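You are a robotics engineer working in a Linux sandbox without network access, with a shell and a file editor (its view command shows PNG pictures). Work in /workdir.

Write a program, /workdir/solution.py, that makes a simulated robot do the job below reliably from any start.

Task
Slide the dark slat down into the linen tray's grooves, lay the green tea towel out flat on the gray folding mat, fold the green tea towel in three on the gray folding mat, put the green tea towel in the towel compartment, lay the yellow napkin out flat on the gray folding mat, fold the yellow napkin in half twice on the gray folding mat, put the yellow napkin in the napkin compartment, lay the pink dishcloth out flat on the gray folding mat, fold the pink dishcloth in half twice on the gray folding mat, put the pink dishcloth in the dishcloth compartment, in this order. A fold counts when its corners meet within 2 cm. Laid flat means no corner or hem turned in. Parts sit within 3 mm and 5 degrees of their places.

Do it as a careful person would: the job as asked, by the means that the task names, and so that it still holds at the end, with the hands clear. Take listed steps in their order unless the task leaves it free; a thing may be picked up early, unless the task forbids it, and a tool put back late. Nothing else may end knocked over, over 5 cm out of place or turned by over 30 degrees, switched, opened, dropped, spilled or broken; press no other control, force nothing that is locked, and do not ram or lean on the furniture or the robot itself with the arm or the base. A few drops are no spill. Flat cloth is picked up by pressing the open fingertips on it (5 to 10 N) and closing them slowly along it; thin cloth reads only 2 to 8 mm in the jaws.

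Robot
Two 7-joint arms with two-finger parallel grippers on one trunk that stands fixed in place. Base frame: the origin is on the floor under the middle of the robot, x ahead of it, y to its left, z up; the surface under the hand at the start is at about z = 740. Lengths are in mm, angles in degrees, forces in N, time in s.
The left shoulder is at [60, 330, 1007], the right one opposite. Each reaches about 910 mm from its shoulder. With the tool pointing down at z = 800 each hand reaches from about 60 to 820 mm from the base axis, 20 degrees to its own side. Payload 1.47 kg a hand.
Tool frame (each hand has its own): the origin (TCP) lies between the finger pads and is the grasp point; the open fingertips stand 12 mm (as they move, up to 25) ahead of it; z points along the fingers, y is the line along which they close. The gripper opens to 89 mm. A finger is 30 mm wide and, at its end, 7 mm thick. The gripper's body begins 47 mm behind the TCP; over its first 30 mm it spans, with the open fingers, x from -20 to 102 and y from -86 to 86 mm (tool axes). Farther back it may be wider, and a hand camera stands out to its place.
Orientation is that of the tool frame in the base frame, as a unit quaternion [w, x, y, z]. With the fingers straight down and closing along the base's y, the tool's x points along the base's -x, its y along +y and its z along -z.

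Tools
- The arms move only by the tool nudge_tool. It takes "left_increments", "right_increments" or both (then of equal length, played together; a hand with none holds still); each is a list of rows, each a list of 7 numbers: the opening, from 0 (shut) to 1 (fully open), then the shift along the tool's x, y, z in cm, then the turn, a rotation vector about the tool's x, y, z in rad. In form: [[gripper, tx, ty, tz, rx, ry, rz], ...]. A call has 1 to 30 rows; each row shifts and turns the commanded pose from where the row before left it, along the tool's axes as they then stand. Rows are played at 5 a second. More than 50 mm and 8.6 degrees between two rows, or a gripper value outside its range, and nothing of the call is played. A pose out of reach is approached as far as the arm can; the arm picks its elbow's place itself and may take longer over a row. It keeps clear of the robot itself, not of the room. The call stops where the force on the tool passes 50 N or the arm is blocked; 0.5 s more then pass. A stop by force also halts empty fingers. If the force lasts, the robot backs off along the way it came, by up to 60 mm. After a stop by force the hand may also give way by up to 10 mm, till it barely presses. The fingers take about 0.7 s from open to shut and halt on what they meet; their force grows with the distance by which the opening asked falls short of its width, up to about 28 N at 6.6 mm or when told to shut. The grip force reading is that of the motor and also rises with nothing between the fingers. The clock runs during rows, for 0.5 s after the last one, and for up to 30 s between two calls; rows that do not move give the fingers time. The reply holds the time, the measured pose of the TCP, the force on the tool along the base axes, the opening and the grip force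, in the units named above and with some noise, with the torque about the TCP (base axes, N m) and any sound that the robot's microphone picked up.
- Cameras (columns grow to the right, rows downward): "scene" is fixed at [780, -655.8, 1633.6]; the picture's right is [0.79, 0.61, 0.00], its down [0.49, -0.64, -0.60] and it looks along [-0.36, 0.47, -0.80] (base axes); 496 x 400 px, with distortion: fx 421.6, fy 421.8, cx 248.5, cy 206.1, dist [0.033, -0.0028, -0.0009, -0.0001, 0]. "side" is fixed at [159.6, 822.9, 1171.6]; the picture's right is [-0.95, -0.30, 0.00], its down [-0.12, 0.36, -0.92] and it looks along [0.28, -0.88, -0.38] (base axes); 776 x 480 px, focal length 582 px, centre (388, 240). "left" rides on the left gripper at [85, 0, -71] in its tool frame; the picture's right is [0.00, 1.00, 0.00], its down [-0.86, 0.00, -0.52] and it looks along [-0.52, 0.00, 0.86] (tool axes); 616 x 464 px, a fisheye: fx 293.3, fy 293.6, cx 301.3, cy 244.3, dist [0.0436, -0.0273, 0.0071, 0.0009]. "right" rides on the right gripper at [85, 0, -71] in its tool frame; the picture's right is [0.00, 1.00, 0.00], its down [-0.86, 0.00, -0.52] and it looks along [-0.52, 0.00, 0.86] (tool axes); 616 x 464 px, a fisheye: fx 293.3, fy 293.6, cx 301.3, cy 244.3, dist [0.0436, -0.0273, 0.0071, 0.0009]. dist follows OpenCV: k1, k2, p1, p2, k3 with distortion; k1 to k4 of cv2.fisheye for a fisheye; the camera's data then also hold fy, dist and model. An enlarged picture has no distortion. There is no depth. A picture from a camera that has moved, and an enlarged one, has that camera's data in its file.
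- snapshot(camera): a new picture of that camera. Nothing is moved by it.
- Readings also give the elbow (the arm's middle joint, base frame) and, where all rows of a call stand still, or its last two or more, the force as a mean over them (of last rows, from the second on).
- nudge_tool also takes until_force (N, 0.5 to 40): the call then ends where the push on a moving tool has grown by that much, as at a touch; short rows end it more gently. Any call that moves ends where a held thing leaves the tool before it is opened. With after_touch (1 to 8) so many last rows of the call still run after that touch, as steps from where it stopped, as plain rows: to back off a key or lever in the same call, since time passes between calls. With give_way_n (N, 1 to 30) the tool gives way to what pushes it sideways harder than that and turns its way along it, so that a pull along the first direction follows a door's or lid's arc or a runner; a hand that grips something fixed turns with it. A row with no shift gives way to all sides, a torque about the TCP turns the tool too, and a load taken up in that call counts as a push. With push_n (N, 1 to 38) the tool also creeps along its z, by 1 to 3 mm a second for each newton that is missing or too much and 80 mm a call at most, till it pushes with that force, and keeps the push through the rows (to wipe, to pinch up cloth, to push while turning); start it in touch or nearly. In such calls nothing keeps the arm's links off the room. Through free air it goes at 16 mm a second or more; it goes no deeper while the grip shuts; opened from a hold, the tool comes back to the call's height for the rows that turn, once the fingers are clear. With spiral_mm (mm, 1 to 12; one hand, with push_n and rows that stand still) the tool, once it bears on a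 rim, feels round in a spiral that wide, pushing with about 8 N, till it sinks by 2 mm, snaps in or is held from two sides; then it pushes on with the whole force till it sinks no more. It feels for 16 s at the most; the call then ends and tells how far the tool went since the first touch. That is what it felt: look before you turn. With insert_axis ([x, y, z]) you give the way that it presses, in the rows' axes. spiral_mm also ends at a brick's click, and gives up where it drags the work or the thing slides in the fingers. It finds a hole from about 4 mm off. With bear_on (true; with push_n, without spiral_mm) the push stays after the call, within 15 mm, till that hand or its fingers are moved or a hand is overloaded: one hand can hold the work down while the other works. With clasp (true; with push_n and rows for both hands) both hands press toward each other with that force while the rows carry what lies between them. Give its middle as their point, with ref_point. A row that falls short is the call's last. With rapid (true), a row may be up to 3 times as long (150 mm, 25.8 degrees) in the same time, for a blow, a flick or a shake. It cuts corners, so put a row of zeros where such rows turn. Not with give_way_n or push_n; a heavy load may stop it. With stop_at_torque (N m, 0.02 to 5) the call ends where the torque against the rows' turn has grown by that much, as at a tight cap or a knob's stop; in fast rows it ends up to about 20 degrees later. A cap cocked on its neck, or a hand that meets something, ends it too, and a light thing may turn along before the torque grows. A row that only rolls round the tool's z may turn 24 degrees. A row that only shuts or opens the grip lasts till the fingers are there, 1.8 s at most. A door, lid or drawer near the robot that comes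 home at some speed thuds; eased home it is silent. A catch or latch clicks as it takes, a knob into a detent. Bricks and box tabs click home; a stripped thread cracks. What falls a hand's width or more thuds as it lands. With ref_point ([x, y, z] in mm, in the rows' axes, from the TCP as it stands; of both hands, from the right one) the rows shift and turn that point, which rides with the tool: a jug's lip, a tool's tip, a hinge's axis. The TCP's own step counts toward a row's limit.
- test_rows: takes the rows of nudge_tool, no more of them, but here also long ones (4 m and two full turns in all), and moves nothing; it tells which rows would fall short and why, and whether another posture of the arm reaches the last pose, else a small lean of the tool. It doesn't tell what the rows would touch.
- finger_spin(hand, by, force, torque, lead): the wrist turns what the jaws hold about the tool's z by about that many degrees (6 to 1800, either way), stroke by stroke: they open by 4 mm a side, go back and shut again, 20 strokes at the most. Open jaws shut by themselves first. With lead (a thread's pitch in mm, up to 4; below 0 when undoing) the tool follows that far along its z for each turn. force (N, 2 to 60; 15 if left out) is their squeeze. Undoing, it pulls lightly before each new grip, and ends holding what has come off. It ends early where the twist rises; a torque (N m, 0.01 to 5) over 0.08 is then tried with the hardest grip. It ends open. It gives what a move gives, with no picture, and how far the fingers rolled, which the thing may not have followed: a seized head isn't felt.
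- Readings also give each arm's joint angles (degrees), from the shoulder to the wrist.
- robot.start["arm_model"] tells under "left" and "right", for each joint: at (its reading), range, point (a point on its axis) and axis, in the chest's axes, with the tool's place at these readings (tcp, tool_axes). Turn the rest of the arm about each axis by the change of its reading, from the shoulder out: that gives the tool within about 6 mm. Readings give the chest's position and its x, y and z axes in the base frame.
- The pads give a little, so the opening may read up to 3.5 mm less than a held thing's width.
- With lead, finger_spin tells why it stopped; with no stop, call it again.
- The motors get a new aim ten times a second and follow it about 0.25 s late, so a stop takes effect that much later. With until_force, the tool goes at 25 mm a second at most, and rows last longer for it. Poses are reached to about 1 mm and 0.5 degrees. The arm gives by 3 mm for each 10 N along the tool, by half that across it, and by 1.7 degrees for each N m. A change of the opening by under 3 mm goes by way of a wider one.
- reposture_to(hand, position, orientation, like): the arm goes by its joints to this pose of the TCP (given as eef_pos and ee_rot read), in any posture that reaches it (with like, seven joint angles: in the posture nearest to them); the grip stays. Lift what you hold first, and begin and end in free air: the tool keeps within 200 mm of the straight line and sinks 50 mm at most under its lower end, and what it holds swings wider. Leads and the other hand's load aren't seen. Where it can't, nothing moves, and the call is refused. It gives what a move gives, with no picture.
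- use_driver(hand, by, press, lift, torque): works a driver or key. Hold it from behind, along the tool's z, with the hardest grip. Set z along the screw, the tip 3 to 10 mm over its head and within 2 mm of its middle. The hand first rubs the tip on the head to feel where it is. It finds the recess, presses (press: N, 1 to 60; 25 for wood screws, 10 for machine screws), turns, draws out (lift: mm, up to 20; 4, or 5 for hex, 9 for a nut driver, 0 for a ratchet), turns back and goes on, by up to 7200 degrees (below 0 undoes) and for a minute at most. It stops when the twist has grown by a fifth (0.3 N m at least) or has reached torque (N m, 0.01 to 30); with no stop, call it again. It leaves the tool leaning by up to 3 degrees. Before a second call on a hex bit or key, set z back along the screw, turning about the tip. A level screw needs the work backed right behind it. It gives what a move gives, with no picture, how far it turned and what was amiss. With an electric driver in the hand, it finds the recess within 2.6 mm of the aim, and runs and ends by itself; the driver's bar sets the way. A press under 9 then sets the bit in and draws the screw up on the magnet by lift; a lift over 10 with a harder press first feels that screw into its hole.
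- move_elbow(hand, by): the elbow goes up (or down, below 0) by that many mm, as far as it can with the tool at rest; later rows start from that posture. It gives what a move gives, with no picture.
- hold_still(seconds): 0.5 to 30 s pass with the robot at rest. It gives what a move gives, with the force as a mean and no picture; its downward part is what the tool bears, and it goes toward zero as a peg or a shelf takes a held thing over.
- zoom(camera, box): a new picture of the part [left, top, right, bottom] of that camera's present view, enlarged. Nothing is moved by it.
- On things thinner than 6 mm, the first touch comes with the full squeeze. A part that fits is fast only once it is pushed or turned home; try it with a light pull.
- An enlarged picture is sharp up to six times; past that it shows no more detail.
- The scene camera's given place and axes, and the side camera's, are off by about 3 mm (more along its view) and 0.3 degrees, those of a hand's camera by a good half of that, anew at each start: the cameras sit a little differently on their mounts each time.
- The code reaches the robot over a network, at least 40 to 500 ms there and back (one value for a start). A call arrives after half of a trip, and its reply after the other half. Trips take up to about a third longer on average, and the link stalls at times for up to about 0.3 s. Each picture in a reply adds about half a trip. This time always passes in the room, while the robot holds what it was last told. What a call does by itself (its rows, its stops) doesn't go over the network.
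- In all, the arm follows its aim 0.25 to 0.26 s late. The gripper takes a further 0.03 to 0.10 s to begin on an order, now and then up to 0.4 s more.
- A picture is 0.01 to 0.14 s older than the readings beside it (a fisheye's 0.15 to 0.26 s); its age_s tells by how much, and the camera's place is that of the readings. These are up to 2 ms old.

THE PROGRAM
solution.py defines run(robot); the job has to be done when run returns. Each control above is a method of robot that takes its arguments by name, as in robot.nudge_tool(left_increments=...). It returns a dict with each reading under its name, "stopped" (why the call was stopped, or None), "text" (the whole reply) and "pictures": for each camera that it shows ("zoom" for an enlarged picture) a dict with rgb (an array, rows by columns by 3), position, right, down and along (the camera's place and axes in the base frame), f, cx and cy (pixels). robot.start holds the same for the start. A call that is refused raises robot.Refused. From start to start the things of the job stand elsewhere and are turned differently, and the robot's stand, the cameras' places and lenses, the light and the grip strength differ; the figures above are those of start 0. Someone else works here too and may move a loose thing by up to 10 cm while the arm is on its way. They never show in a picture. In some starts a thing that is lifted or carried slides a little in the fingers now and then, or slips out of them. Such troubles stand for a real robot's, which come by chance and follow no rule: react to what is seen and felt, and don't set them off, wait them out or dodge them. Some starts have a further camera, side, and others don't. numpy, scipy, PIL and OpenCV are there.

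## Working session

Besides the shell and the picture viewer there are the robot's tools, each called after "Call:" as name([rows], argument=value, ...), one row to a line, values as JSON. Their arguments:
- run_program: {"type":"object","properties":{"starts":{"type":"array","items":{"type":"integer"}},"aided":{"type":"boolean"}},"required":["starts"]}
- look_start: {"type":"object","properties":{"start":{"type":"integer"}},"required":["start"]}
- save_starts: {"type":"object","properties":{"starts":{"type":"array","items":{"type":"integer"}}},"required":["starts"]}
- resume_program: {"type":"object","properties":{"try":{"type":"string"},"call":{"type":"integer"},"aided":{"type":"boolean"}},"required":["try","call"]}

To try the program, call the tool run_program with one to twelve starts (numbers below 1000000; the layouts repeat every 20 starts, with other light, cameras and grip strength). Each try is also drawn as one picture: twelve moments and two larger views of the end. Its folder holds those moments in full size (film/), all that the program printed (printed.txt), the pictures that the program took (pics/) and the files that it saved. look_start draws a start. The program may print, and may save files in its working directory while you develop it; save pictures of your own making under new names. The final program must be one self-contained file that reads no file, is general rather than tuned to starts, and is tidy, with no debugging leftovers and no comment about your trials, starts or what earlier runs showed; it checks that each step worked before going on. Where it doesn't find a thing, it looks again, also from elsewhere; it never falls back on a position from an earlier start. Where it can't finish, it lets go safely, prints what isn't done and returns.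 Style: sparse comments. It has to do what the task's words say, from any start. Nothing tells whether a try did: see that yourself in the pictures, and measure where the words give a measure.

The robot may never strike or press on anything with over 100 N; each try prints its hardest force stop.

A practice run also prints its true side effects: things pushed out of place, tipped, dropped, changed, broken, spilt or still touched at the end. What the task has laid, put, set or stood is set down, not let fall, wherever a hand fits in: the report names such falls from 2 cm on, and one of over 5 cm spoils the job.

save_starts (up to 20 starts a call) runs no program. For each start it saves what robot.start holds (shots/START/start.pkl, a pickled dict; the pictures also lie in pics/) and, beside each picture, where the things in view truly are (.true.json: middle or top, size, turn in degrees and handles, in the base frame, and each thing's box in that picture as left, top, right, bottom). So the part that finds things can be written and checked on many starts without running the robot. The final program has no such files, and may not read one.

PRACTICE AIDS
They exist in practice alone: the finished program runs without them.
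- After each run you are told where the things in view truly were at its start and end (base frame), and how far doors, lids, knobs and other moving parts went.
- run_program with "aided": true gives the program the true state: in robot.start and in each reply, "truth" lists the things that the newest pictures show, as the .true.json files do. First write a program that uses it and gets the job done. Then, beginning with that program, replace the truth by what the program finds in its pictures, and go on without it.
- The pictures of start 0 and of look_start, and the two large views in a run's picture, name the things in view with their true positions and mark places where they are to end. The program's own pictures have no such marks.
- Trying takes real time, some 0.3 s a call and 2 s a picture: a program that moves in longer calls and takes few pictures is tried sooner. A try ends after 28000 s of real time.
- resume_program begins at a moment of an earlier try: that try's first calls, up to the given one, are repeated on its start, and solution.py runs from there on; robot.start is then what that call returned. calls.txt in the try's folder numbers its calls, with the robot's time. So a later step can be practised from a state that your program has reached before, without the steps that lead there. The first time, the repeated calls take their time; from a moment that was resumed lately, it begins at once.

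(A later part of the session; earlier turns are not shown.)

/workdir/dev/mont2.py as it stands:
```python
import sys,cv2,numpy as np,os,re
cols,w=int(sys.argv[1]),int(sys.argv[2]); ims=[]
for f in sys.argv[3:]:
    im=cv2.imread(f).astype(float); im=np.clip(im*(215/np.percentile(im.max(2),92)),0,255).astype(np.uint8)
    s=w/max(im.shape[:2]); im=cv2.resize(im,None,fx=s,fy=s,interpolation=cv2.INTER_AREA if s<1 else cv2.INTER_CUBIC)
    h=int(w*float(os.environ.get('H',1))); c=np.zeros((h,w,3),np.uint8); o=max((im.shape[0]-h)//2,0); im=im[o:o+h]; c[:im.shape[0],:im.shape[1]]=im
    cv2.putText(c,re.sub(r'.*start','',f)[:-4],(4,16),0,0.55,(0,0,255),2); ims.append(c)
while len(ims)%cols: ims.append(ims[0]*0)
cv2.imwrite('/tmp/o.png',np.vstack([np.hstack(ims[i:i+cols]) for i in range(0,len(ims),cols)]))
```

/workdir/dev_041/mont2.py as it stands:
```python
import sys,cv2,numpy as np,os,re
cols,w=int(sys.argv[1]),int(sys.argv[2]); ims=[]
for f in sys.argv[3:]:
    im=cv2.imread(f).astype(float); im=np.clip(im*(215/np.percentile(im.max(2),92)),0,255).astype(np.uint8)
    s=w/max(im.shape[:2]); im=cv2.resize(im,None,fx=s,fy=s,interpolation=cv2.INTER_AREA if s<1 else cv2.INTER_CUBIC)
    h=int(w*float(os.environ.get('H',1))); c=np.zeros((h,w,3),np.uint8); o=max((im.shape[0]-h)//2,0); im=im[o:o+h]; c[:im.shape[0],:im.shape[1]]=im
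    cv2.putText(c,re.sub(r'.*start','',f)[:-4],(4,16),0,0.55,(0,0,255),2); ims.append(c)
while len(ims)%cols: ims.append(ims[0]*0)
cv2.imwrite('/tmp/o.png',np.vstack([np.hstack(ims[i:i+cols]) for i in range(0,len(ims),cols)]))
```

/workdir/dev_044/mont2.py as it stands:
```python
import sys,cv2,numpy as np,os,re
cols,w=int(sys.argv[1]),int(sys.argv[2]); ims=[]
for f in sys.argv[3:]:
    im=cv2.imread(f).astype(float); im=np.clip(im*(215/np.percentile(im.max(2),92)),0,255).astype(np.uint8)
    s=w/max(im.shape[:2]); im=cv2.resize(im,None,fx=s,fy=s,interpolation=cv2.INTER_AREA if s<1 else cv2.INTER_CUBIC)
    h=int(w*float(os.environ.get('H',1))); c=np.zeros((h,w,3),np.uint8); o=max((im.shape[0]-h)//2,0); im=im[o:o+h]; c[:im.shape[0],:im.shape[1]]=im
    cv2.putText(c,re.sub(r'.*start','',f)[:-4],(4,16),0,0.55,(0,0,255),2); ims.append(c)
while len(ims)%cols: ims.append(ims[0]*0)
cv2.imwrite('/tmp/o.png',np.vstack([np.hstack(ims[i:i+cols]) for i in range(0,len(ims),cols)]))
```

View /tmp/a.png

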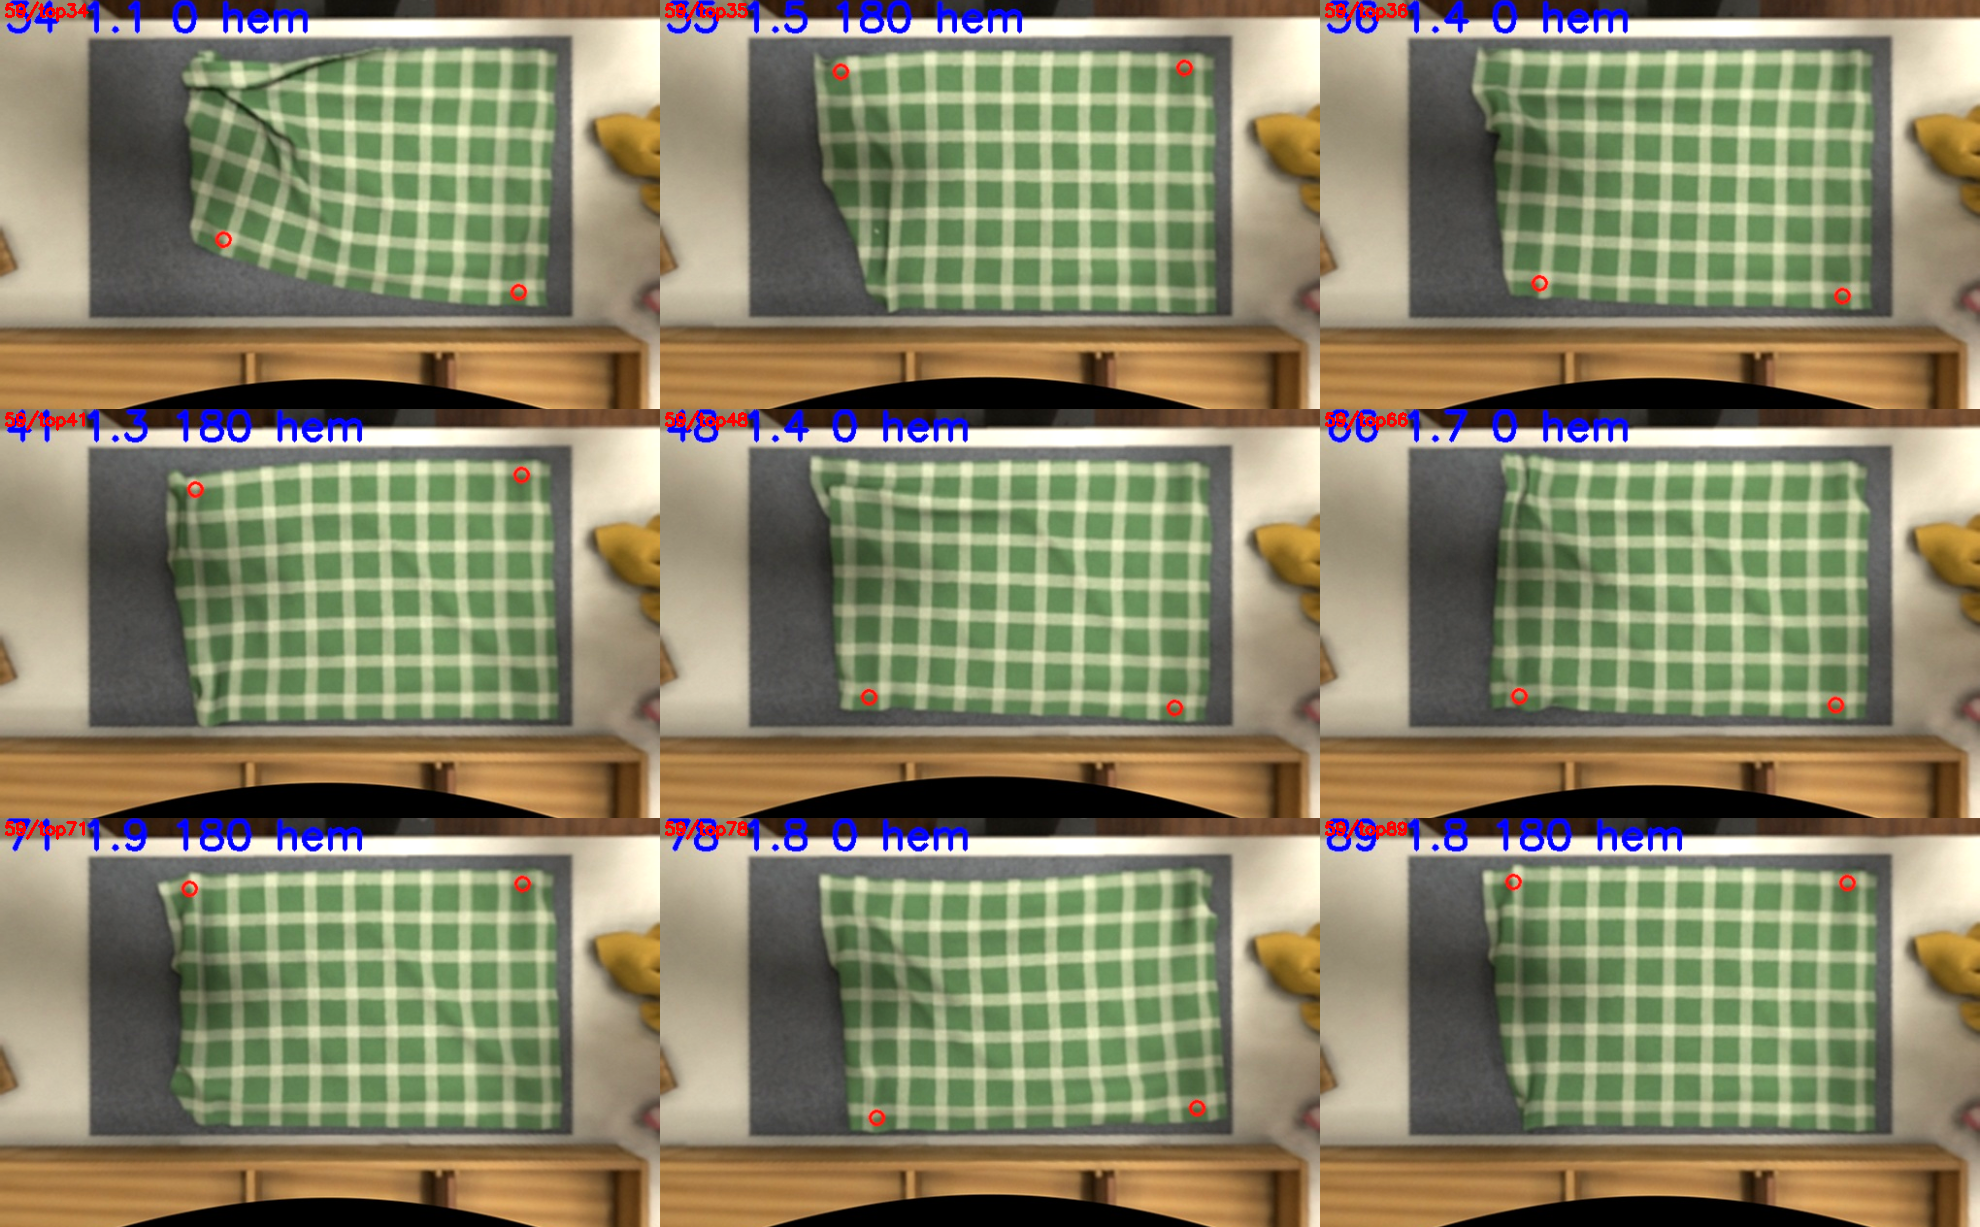

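View /tmp/o.png

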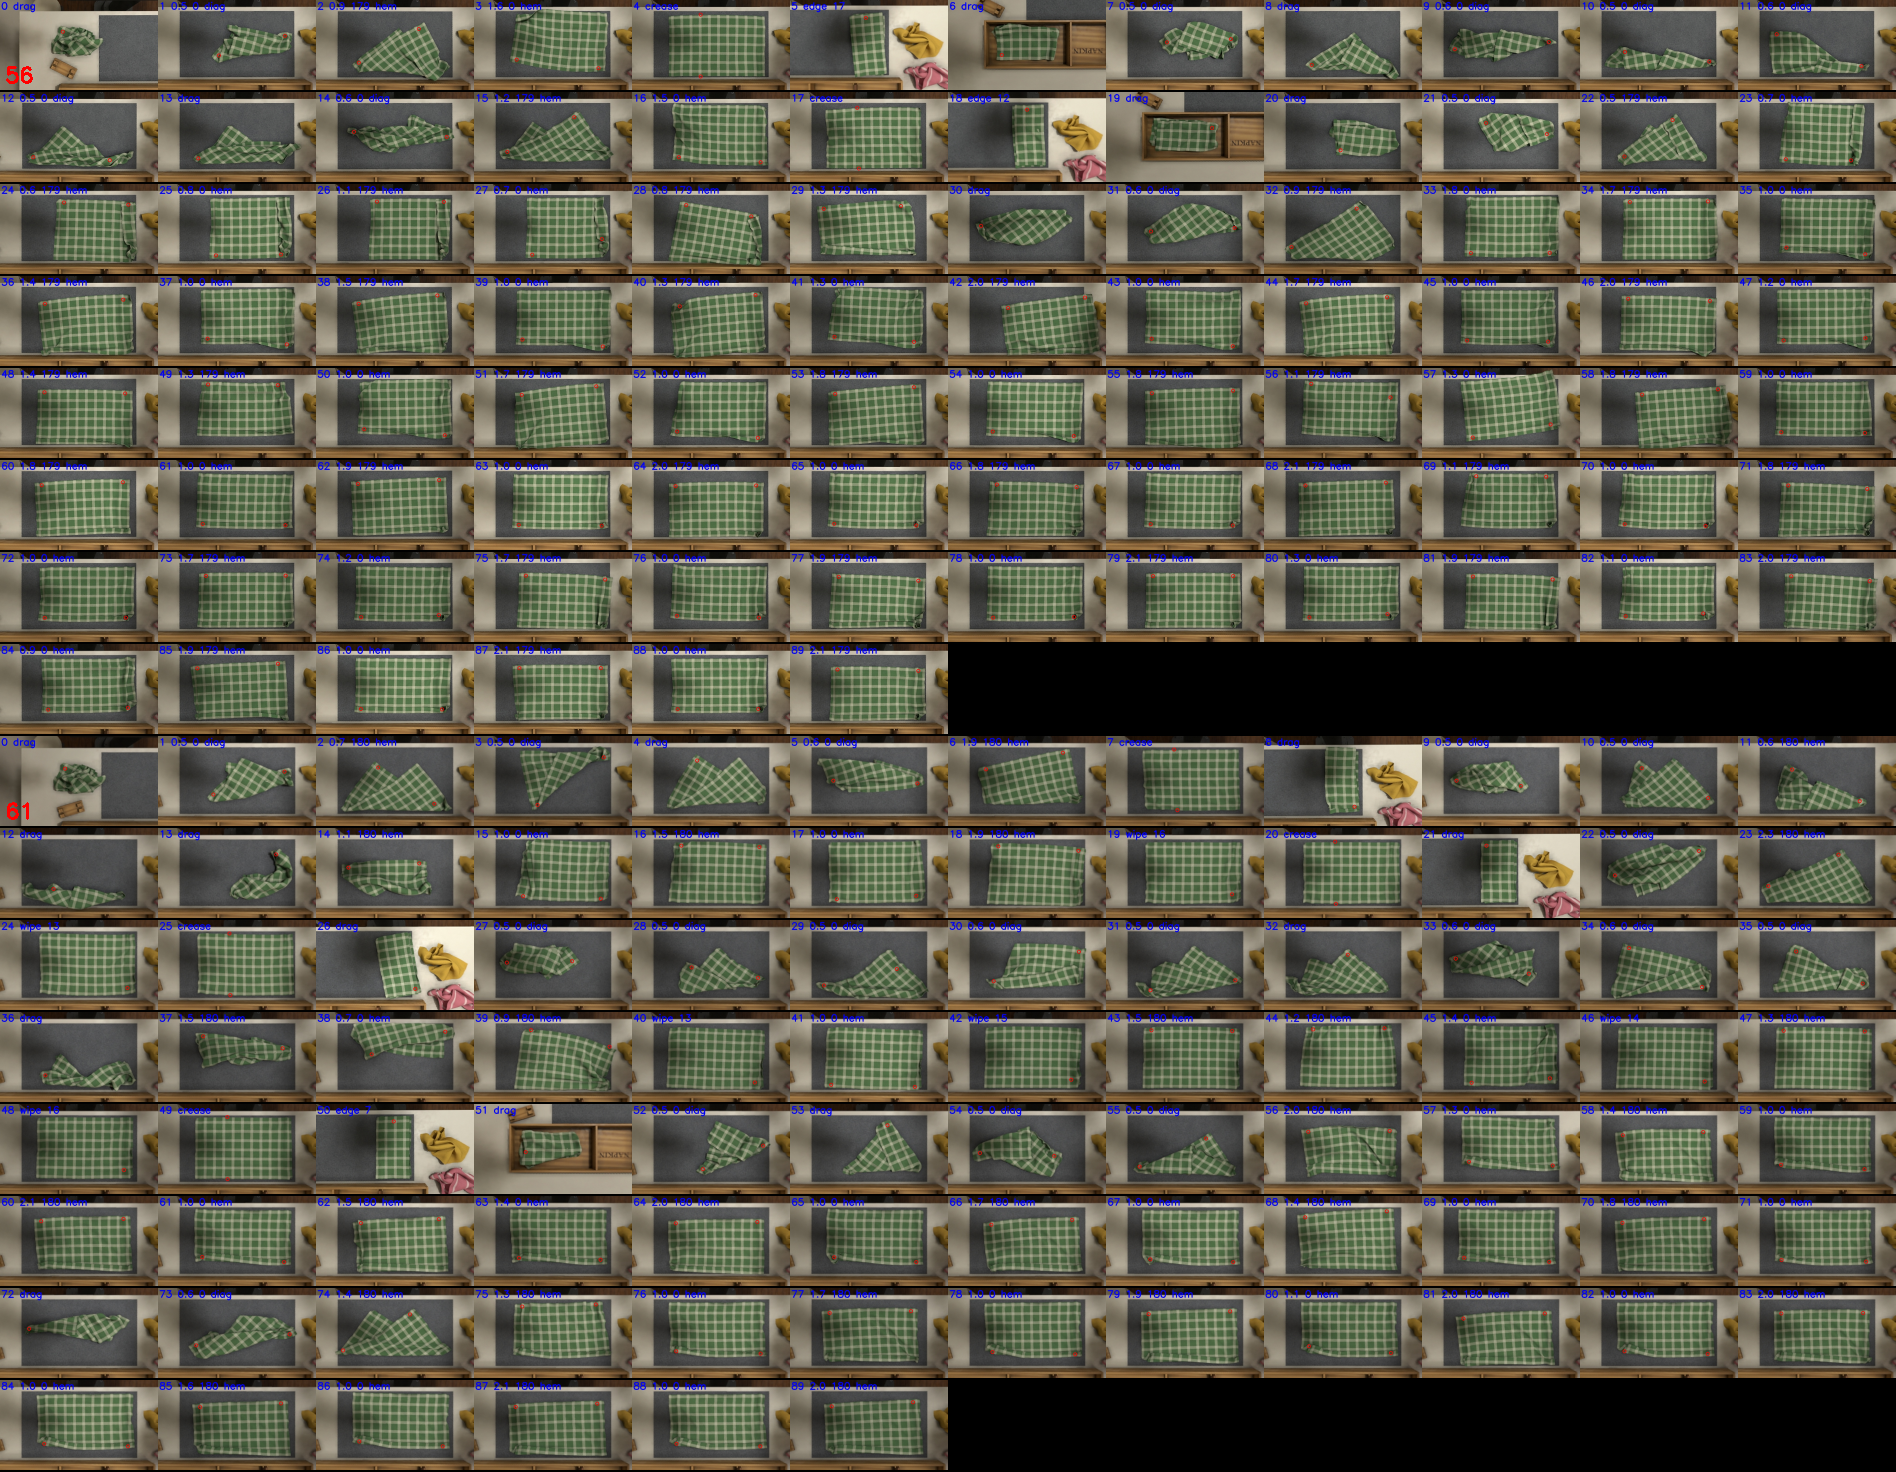

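```bash
cd /workdir/runs; f=""; for a in 56:05,06,18,19 59:05,06 61:50,51 64:05,06,32,33 53:25,42,64 58:22,39,47 59:26 61:08,21,26 64:13,39; do s=${a%%:*}; for k in $(echo ${a##*:} | tr , ' '); do f="$f 045_start$s/near${k}_fold.jpg"; done; done; python3 ../dev/mont2.py 6 330 $f 045_start54/near07_end.jpg 045_start55/near11_end.jpg 045_start60/near08_end.jpg 045_start62/near07_end.jpg 045_start63/near15_end.jpg 045_start64/near49_end.jpg; grep -h -A3 -E "^SAVE .* edge" 045_start*/log.txt | head -0; for s in 54 56 59 64; do awk '/^SAVE 5 edge/{f=1} f{print} /^LOOK/{if(f)exit}' 045_start$s/log.txt | cut -c1-190; done
```

```text
SAVE 5 edge 22
  198.9 n4 l [400, 290, 980, 180, 0, 0, 89] err [-3.8, 3.1, 1.6, -0.1] F [0.6, -0.3, -0.6] w 88.8 q [33, -30, -22, 136, -11, 72, 17] 
  202.0 n8 r [299, 101, 835, -90, 5, 0, 53] err [-3.9, 2.5, 2.6, -0.1] F [0.2, -0.8, 0.6] w 53.2 q [32, 12, 32, 123, -16, 46, -15] 
  204.9 n7 r [299, 101, 745, -90, 5, 0, 53] err [-1.1, -0.5, 1.6, -0.1] F [0.1, 0.1, -0.0] w 53.2 q [36, 24, 26, 125, -28, 34, -6] 
  206.3 n3 r [299, 101, 743, -90, 5, 0, 53] err [-0.8, 0.8, 1.1, -0.1] F [0.0, -0.1, 0.1] w 53.2 q [36, 25, 26, 125, -28, 34, -6] 
  207.7 n3 r [299, 101, 741, -90, 5, 0, 53] err [-0.6, 0.8, 2.9, -0.0] F [-0.0, 0.4, 3.2] w 53.2 q [36, 25, 26, 125, -28, 34, -6] 
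PRESS [('right', np.float64(3.2))]
  210.6 n11 r [326, 101, 750, -90, 5, 0, 0] err [-0.6, -0.1, 0.1, -0.0] F [0.2, -0.4, 0.1] w 6.4 q [34, 26, 26, 122, -27, 35, -10] 
PINCH [('right', 6.4)]
  215.9 n23 r [654, -497, 1028, -180, 0, 0, 0] err [-0.6, 0.2, -6.8, 0.2] F [0.7, -0.2, -0.2] w 4.7 q [-15, 30, -2, 63, 1, 87, -16] 
  220.8 n20 r [653, -223, 758, -180, 0, 35, 0] err [1.5, 0.3, 0.7, 0.1] F [-0.5, -0.1, 0.0] w 4.7 q [-17, 43, 19, 95, 30, 49, -24] 
  222.1 n3 r [653, -212, 765, -180, 0, 35, 26] err [0.1, 0.3, -0.0, 0.1] F [-0.3, -0.3, 0.5] w 25.7 q [-16, 42, 19, 96, 30, 49, -23] 
  223.8 n4 r [653, -200, 835, -180, 0, 35, 26] err [0.7, -1.5, -1.9, -0.0] F [-0.7, 0.1, 1.0] w 25.7 q [-16, 35, 19, 95, 30, 55, -18] 
  225.6 n5 r [583, -316, 1040, -180, 12, 0, 89] err [3.2, -1.8, 2.2, 0.1] F [-0.4, -1.0, 0.4] w 88.9 q [-11, -2, 12, 106, 0, 64, 1] | l [400, 290, 980, 180, 0, 0, 89] err [-3.7, 2.8, 1.5, -0
LOOK green area 36877.0 True [132. 262. 140. 276.] misfit 8.9 [2. 1. 2. 7.] [ 645. -318.] yaw -4
SAVE 5 edge 17
  194.5 n4 l [400, 290, 980, 180, 0, 0, 89] err [-1.1, -2.9, 0.5, 0.3] F [0.5, 0.1, -0.6] w 88.9 q [23, -27, -13, 136, -6, 71, 13] 
  196.5 n7 r [295, 79, 835, -86, 5, 0, 53] err [0.7, -1.6, 2.0, 0.0] F [-0.2, 0.0, 0.0] w 52.2 q [30, 8, 32, 128, -13, 43, -23] 
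  198.5 n7 r [295, 79, 745, -86, 5, 0, 53] err [-0.6, -0.2, -0.5, -0.2] F [0.0, -0.1, 0.1] w 52.2 q [34, 21, 26, 130, -27, 31, -12] 
  199.7 n3 r [295, 79, 743, -86, 5, 0, 53] err [-0.4, 0.1, 1.1, -0.2] F [-0.2, -0.8, 3.2] w 52.8 q [34, 21, 26, 130, -27, 31, -12] 
PRESS [('right', np.float64(3.2))]
  202.4 n11 r [322, 81, 752, -86, 5, 0, 0] err [-0.4, -0.5, -0.5, -0.2] F [-0.2, -0.1, 0.1] w 9.7 q [32, 22, 26, 127, -26, 32, -16] 
PINCH [('right', 9.7)]
  207.6 n23 r [651, -498, 1032, -180, 0, 0, 0] err [-0.2, -1.1, -1.1, 0.1] F [-0.5, 0.0, 0.5] w 4.1 q [-15, 30, -2, 61, 1, 88, -17] 
  212.2 n20 r [651, -223, 758, -180, 0, 35, 0] err [0.8, -0.8, -0.3, 0.0] F [-0.1, -0.5, 0.7] w 4.1 q [-16, 42, 18, 96, 31, 49, -24] 
  213.4 n3 r [651, -213, 765, -180, 0, 35, 26] err [0.1, -1.0, -1.8, -0.1] F [-0.7, 0.1, 0.3] w 26.2 q [-16, 42, 18, 96, 31, 49, -23] 
  215.2 n4 r [651, -201, 835, -180, 0, 35, 26] err [-1.6, -0.4, 1.1, -0.1] F [0.6, -0.8, 1.1] w 26.2 q [-15, 34, 19, 97, 30, 55, -18] 
  216.9 n5 r [581, -317, 1040, -180, 12, 0, 89] err [0.1, -1.2, -1.0, 0.1] F [0.2, -0.5, -0.6] w 88.8 q [-11, -3, 12, 108, 1, 63, 1] | l [400, 290, 980, 180, 0, 0, 89] err [-1.0, -3.2, 0.5, 
LOOK green area 38870.0 True [160. 240. 138. 285.] misfit 18.9 [19.  2.  3.  7.] [ 645. -320.] yaw 7
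SAVE 5 edge 20
  196.0 n4 l [400, 290, 980, 180, 0, 0, 89] err [-2.8, 1.6, -0.9, -0.1] F [0.1, 0.9, 0.1] w 88.5 q [52, -35, -37, 136, -21, 74, 26] 
  198.2 n8 r [297, 99, 835, -91, 5, 0, 53] err [-0.7, -2.7, 1.3, 0.1] F [0.1, 1.0, 0.2] w 53.1 q [30, 12, 34, 124, -16, 45, -15] 
  200.3 n7 r [297, 99, 745, -91, 5, 0, 53] err [0.8, -0.1, -0.1, -0.0] F [-0.1, 0.2, -0.3] w 53.1 q [35, 24, 27, 125, -28, 34, -6] 
  201.6 n3 r [297, 99, 743, -91, 5, 0, 53] err [0.9, -0.1, 1.1, -0.0] F [-0.2, -1.2, 2.8] w 53.7 q [35, 24, 27, 125, -28, 34, -6] 
PRESS [('right', np.float64(2.8))]
  204.5 n11 r [324, 98, 752, -91, 5, 0, 0] err [-0.5, 0.6, -0.3, 0.1] F [-0.2, -0.3, -0.1] w 8.3 q [32, 25, 27, 122, -27, 35, -9] 
PINCH [('right', 8.3)]
  210.0 n23 r [653, -494, 1031, -180, 0, 0, 0] err [-0.2, 4.1, -4.0, -0.0] F [0.0, 0.3, -0.3] w 6.8 q [-15, 30, 0, 63, 0, 87, -15] 
  215.4 n20 r [652, -219, 758, -180, 0, 35, 0] err [-0.1, 1.5, 0.7, 0.2] F [-0.5, -0.3, -0.2] w 2.4 q [-18, 43, 21, 96, 28, 48, -22] 
  216.7 n3 r [652, -209, 765, -180, 0, 35, 26] err [-0.3, 1.0, 0.6, 0.2] F [-0.4, -0.9, 0.6] w 26.3 q [-18, 42, 22, 96, 28, 48, -21] 
  218.3 n4 r [652, -197, 835, -180, 0, 35, 26] err [1.9, -0.2, -3.2, 0.2] F [0.9, -0.7, 0.4] w 26.3 q [-17, 36, 22, 95, 28, 54, -16] 
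  220.7 n5 r [583, -313, 1040, -180, 12, 0, 89] err [-2.9, 2.8, 1.5, -0.2] F [-0.4, -0.8, -0.1] w 88.7 q [-13, -3, 15, 107, 0, 64, 2] | l [400, 290, 980, 180, 0, 0, 89] err [-3.5, 2.6, -0.6,
LOOK green area 39256.0 True [292. 250. 274.  69.] misfit 33.9 [ 3. 22. 17.  4.] [ 630. -323.] yaw -22
SAVE 5 edge 11
  240.5 n4 l [400, 290, 980, 180, 0, 0, 89] err [0.7, 0.8, 1.9, -0.2] F [0.4, 1.1, 0.6] w 88.8 q [2, -26, 4, 135, 2, 71, 5] 
  243.3 n7 r [290, 81, 836, -86, 5, 0, 50] err [-4.2, 1.0, 5.1, -0.3] F [-0.3, -1.1, 0.4] w 49.5 q [86, 7, -23, 128, -2, 43, -29] 
  246.2 n7 r [290, 81, 745, -86, 5, 0, 50] err [-3.3, 0.1, 1.7, -0.3] F [-0.2, 0.2, -0.2] w 49.5 q [85, 20, -22, 131, 6, 28, -34] 
  247.5 n3 r [290, 81, 743, -86, 5, 0, 50] err [-4.0, 0.3, 1.1, -0.3] F [-0.0, -0.3, -0.0] w 49.5 q [85, 20, -22, 131, 6, 28, -34] 
  248.8 n3 r [290, 81, 741, -86, 5, 0, 50] err [-5.2, 1.0, 2.6, -0.2] F [-2.3, -2.6, 4.3] w 50.7 q [85, 20, -21, 131, 7, 28, -34] 
PRESS [('right', np.float64(4.3))]
  251.6 n10 r [316, 83, 750, -86, 5, 0, 0] err [-4.4, 1.3, 1.2, -0.1] F [0.1, 0.2, 0.5] w 6.8 q [82, 21, -22, 128, 6, 29, -37] 
PINCH [('right', 6.8)]
  257.0 n23 r [655, -495, 1035, -180, 0, 0, 0] err [-6.3, -5.1, 4.7, 0.1] F [-0.4, 0.2, -1.0] w 4.4 q [11, 38, -50, 57, 28, 95, -30] 
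  261.8 n20 r [654, -218, 758, -180, 0, 35, 0] err [-5.2, -0.3, 1.9, -0.1] F [-0.3, -0.8, -0.7] w 4.2 q [21, 45, -29, 94, 63, 66, -39] 
  263.1 n3 r [654, -207, 765, -180, 0, 35, 26] err [-4.5, 0.4, 2.2, -0.1] F [0.0, 0.5, 0.7] w 26.3 q [22, 44, -28, 94, 63, 66, -38] 
  264.6 n4 r [654, -195, 835, -180, 0, 35, 26] err [-6.2, -0.4, 0.4, -0.1] F [-0.2, 0.2, 0.7] w 26.3 q [24, 36, -30, 94, 58, 69, -31] 
  267.1 n5 r [585, -314, 1040, -180, 12, 0, 89] err [-2.5, 0.5, 3.6, -0.2] F [-0.2, -0.5, 0.0] w 88.7 q [48, -3, -45, 106, -3, 64, 4] | l [400, 290, 980, 180, 0, 0, 89] err [0.8, 2.0, 1.9, -
  269.2 n0 r [583, -313, 1043, -180, 12, 0, 89] err [-0.1, -0.1, -0.7, -0.2] F [1.6, 0.5, -0.3] w 88.7 q [16, -2, -14, 107, -1, 64, 3] STOP reposture // 
LOOK green area 41210.0 True [263. 167. 266. 156.] misfit 25.6 [26. 13.  1.  7.] [ 648. -314.] yaw 0
```

View /tmp/o.png

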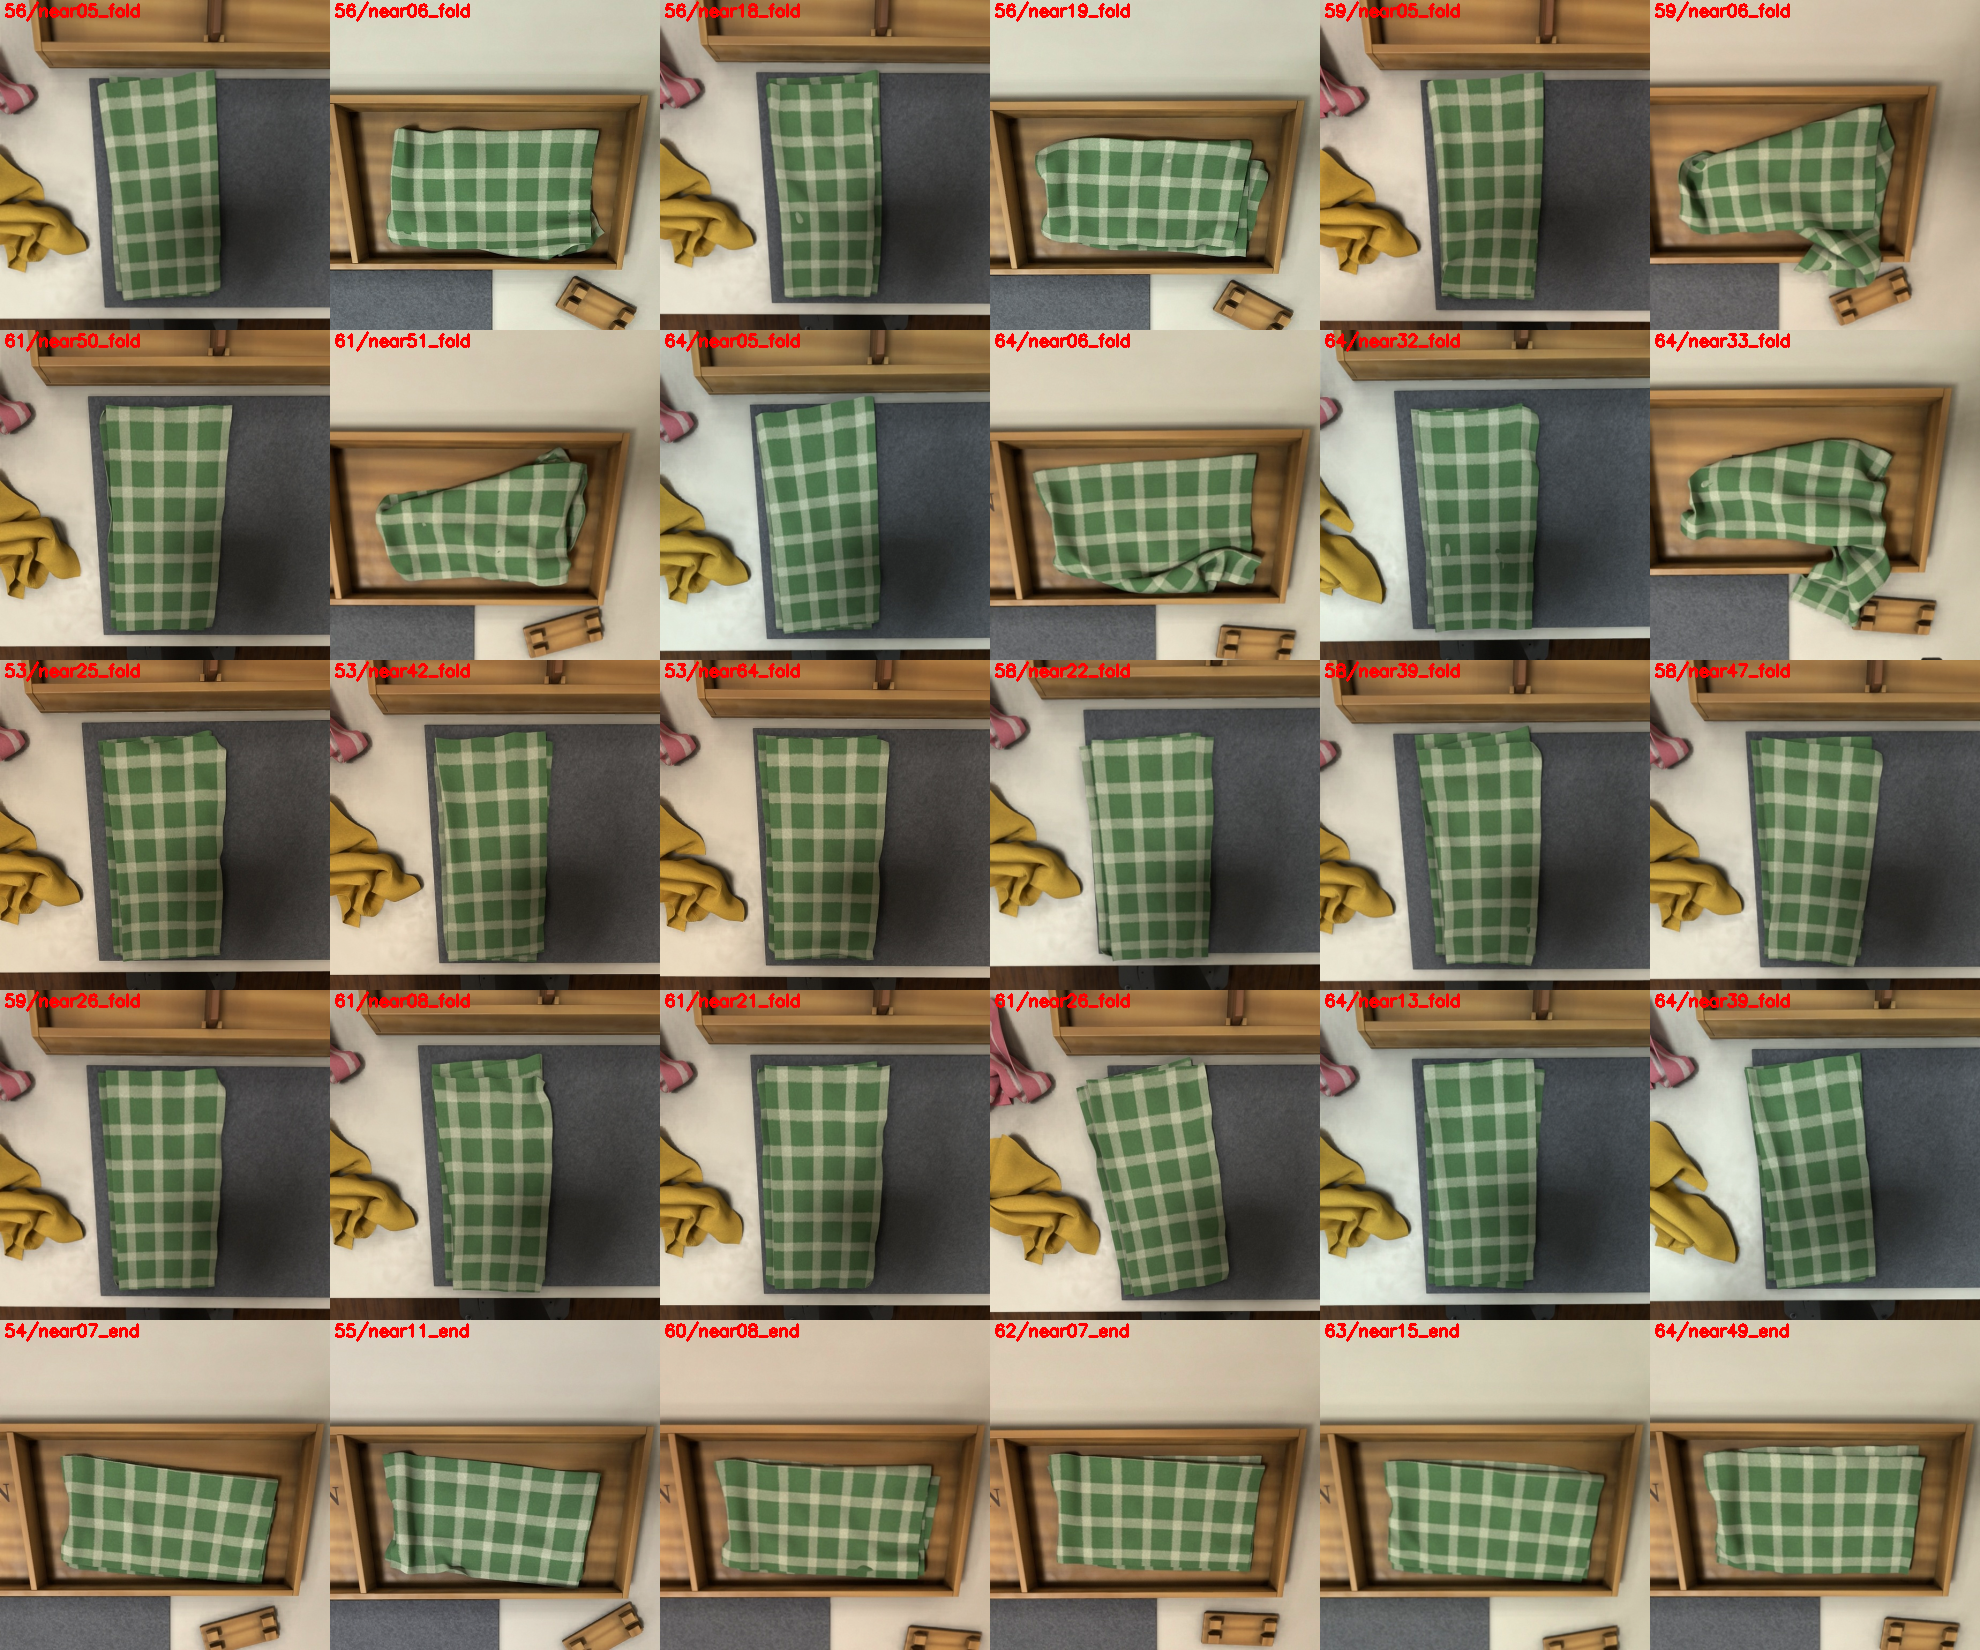

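```bash
cd /workdir/runs; H=0.6 python3 ../dev/mont2.py 8 245 045_start53/top{01..24}.jpg 045_start58/top{01..21}.jpg 045_start63/top{02..12}.jpg 045_start60/top{09..24}.jpg 045_start60/top{68..83}.jpg
```

```text
(no output)
```

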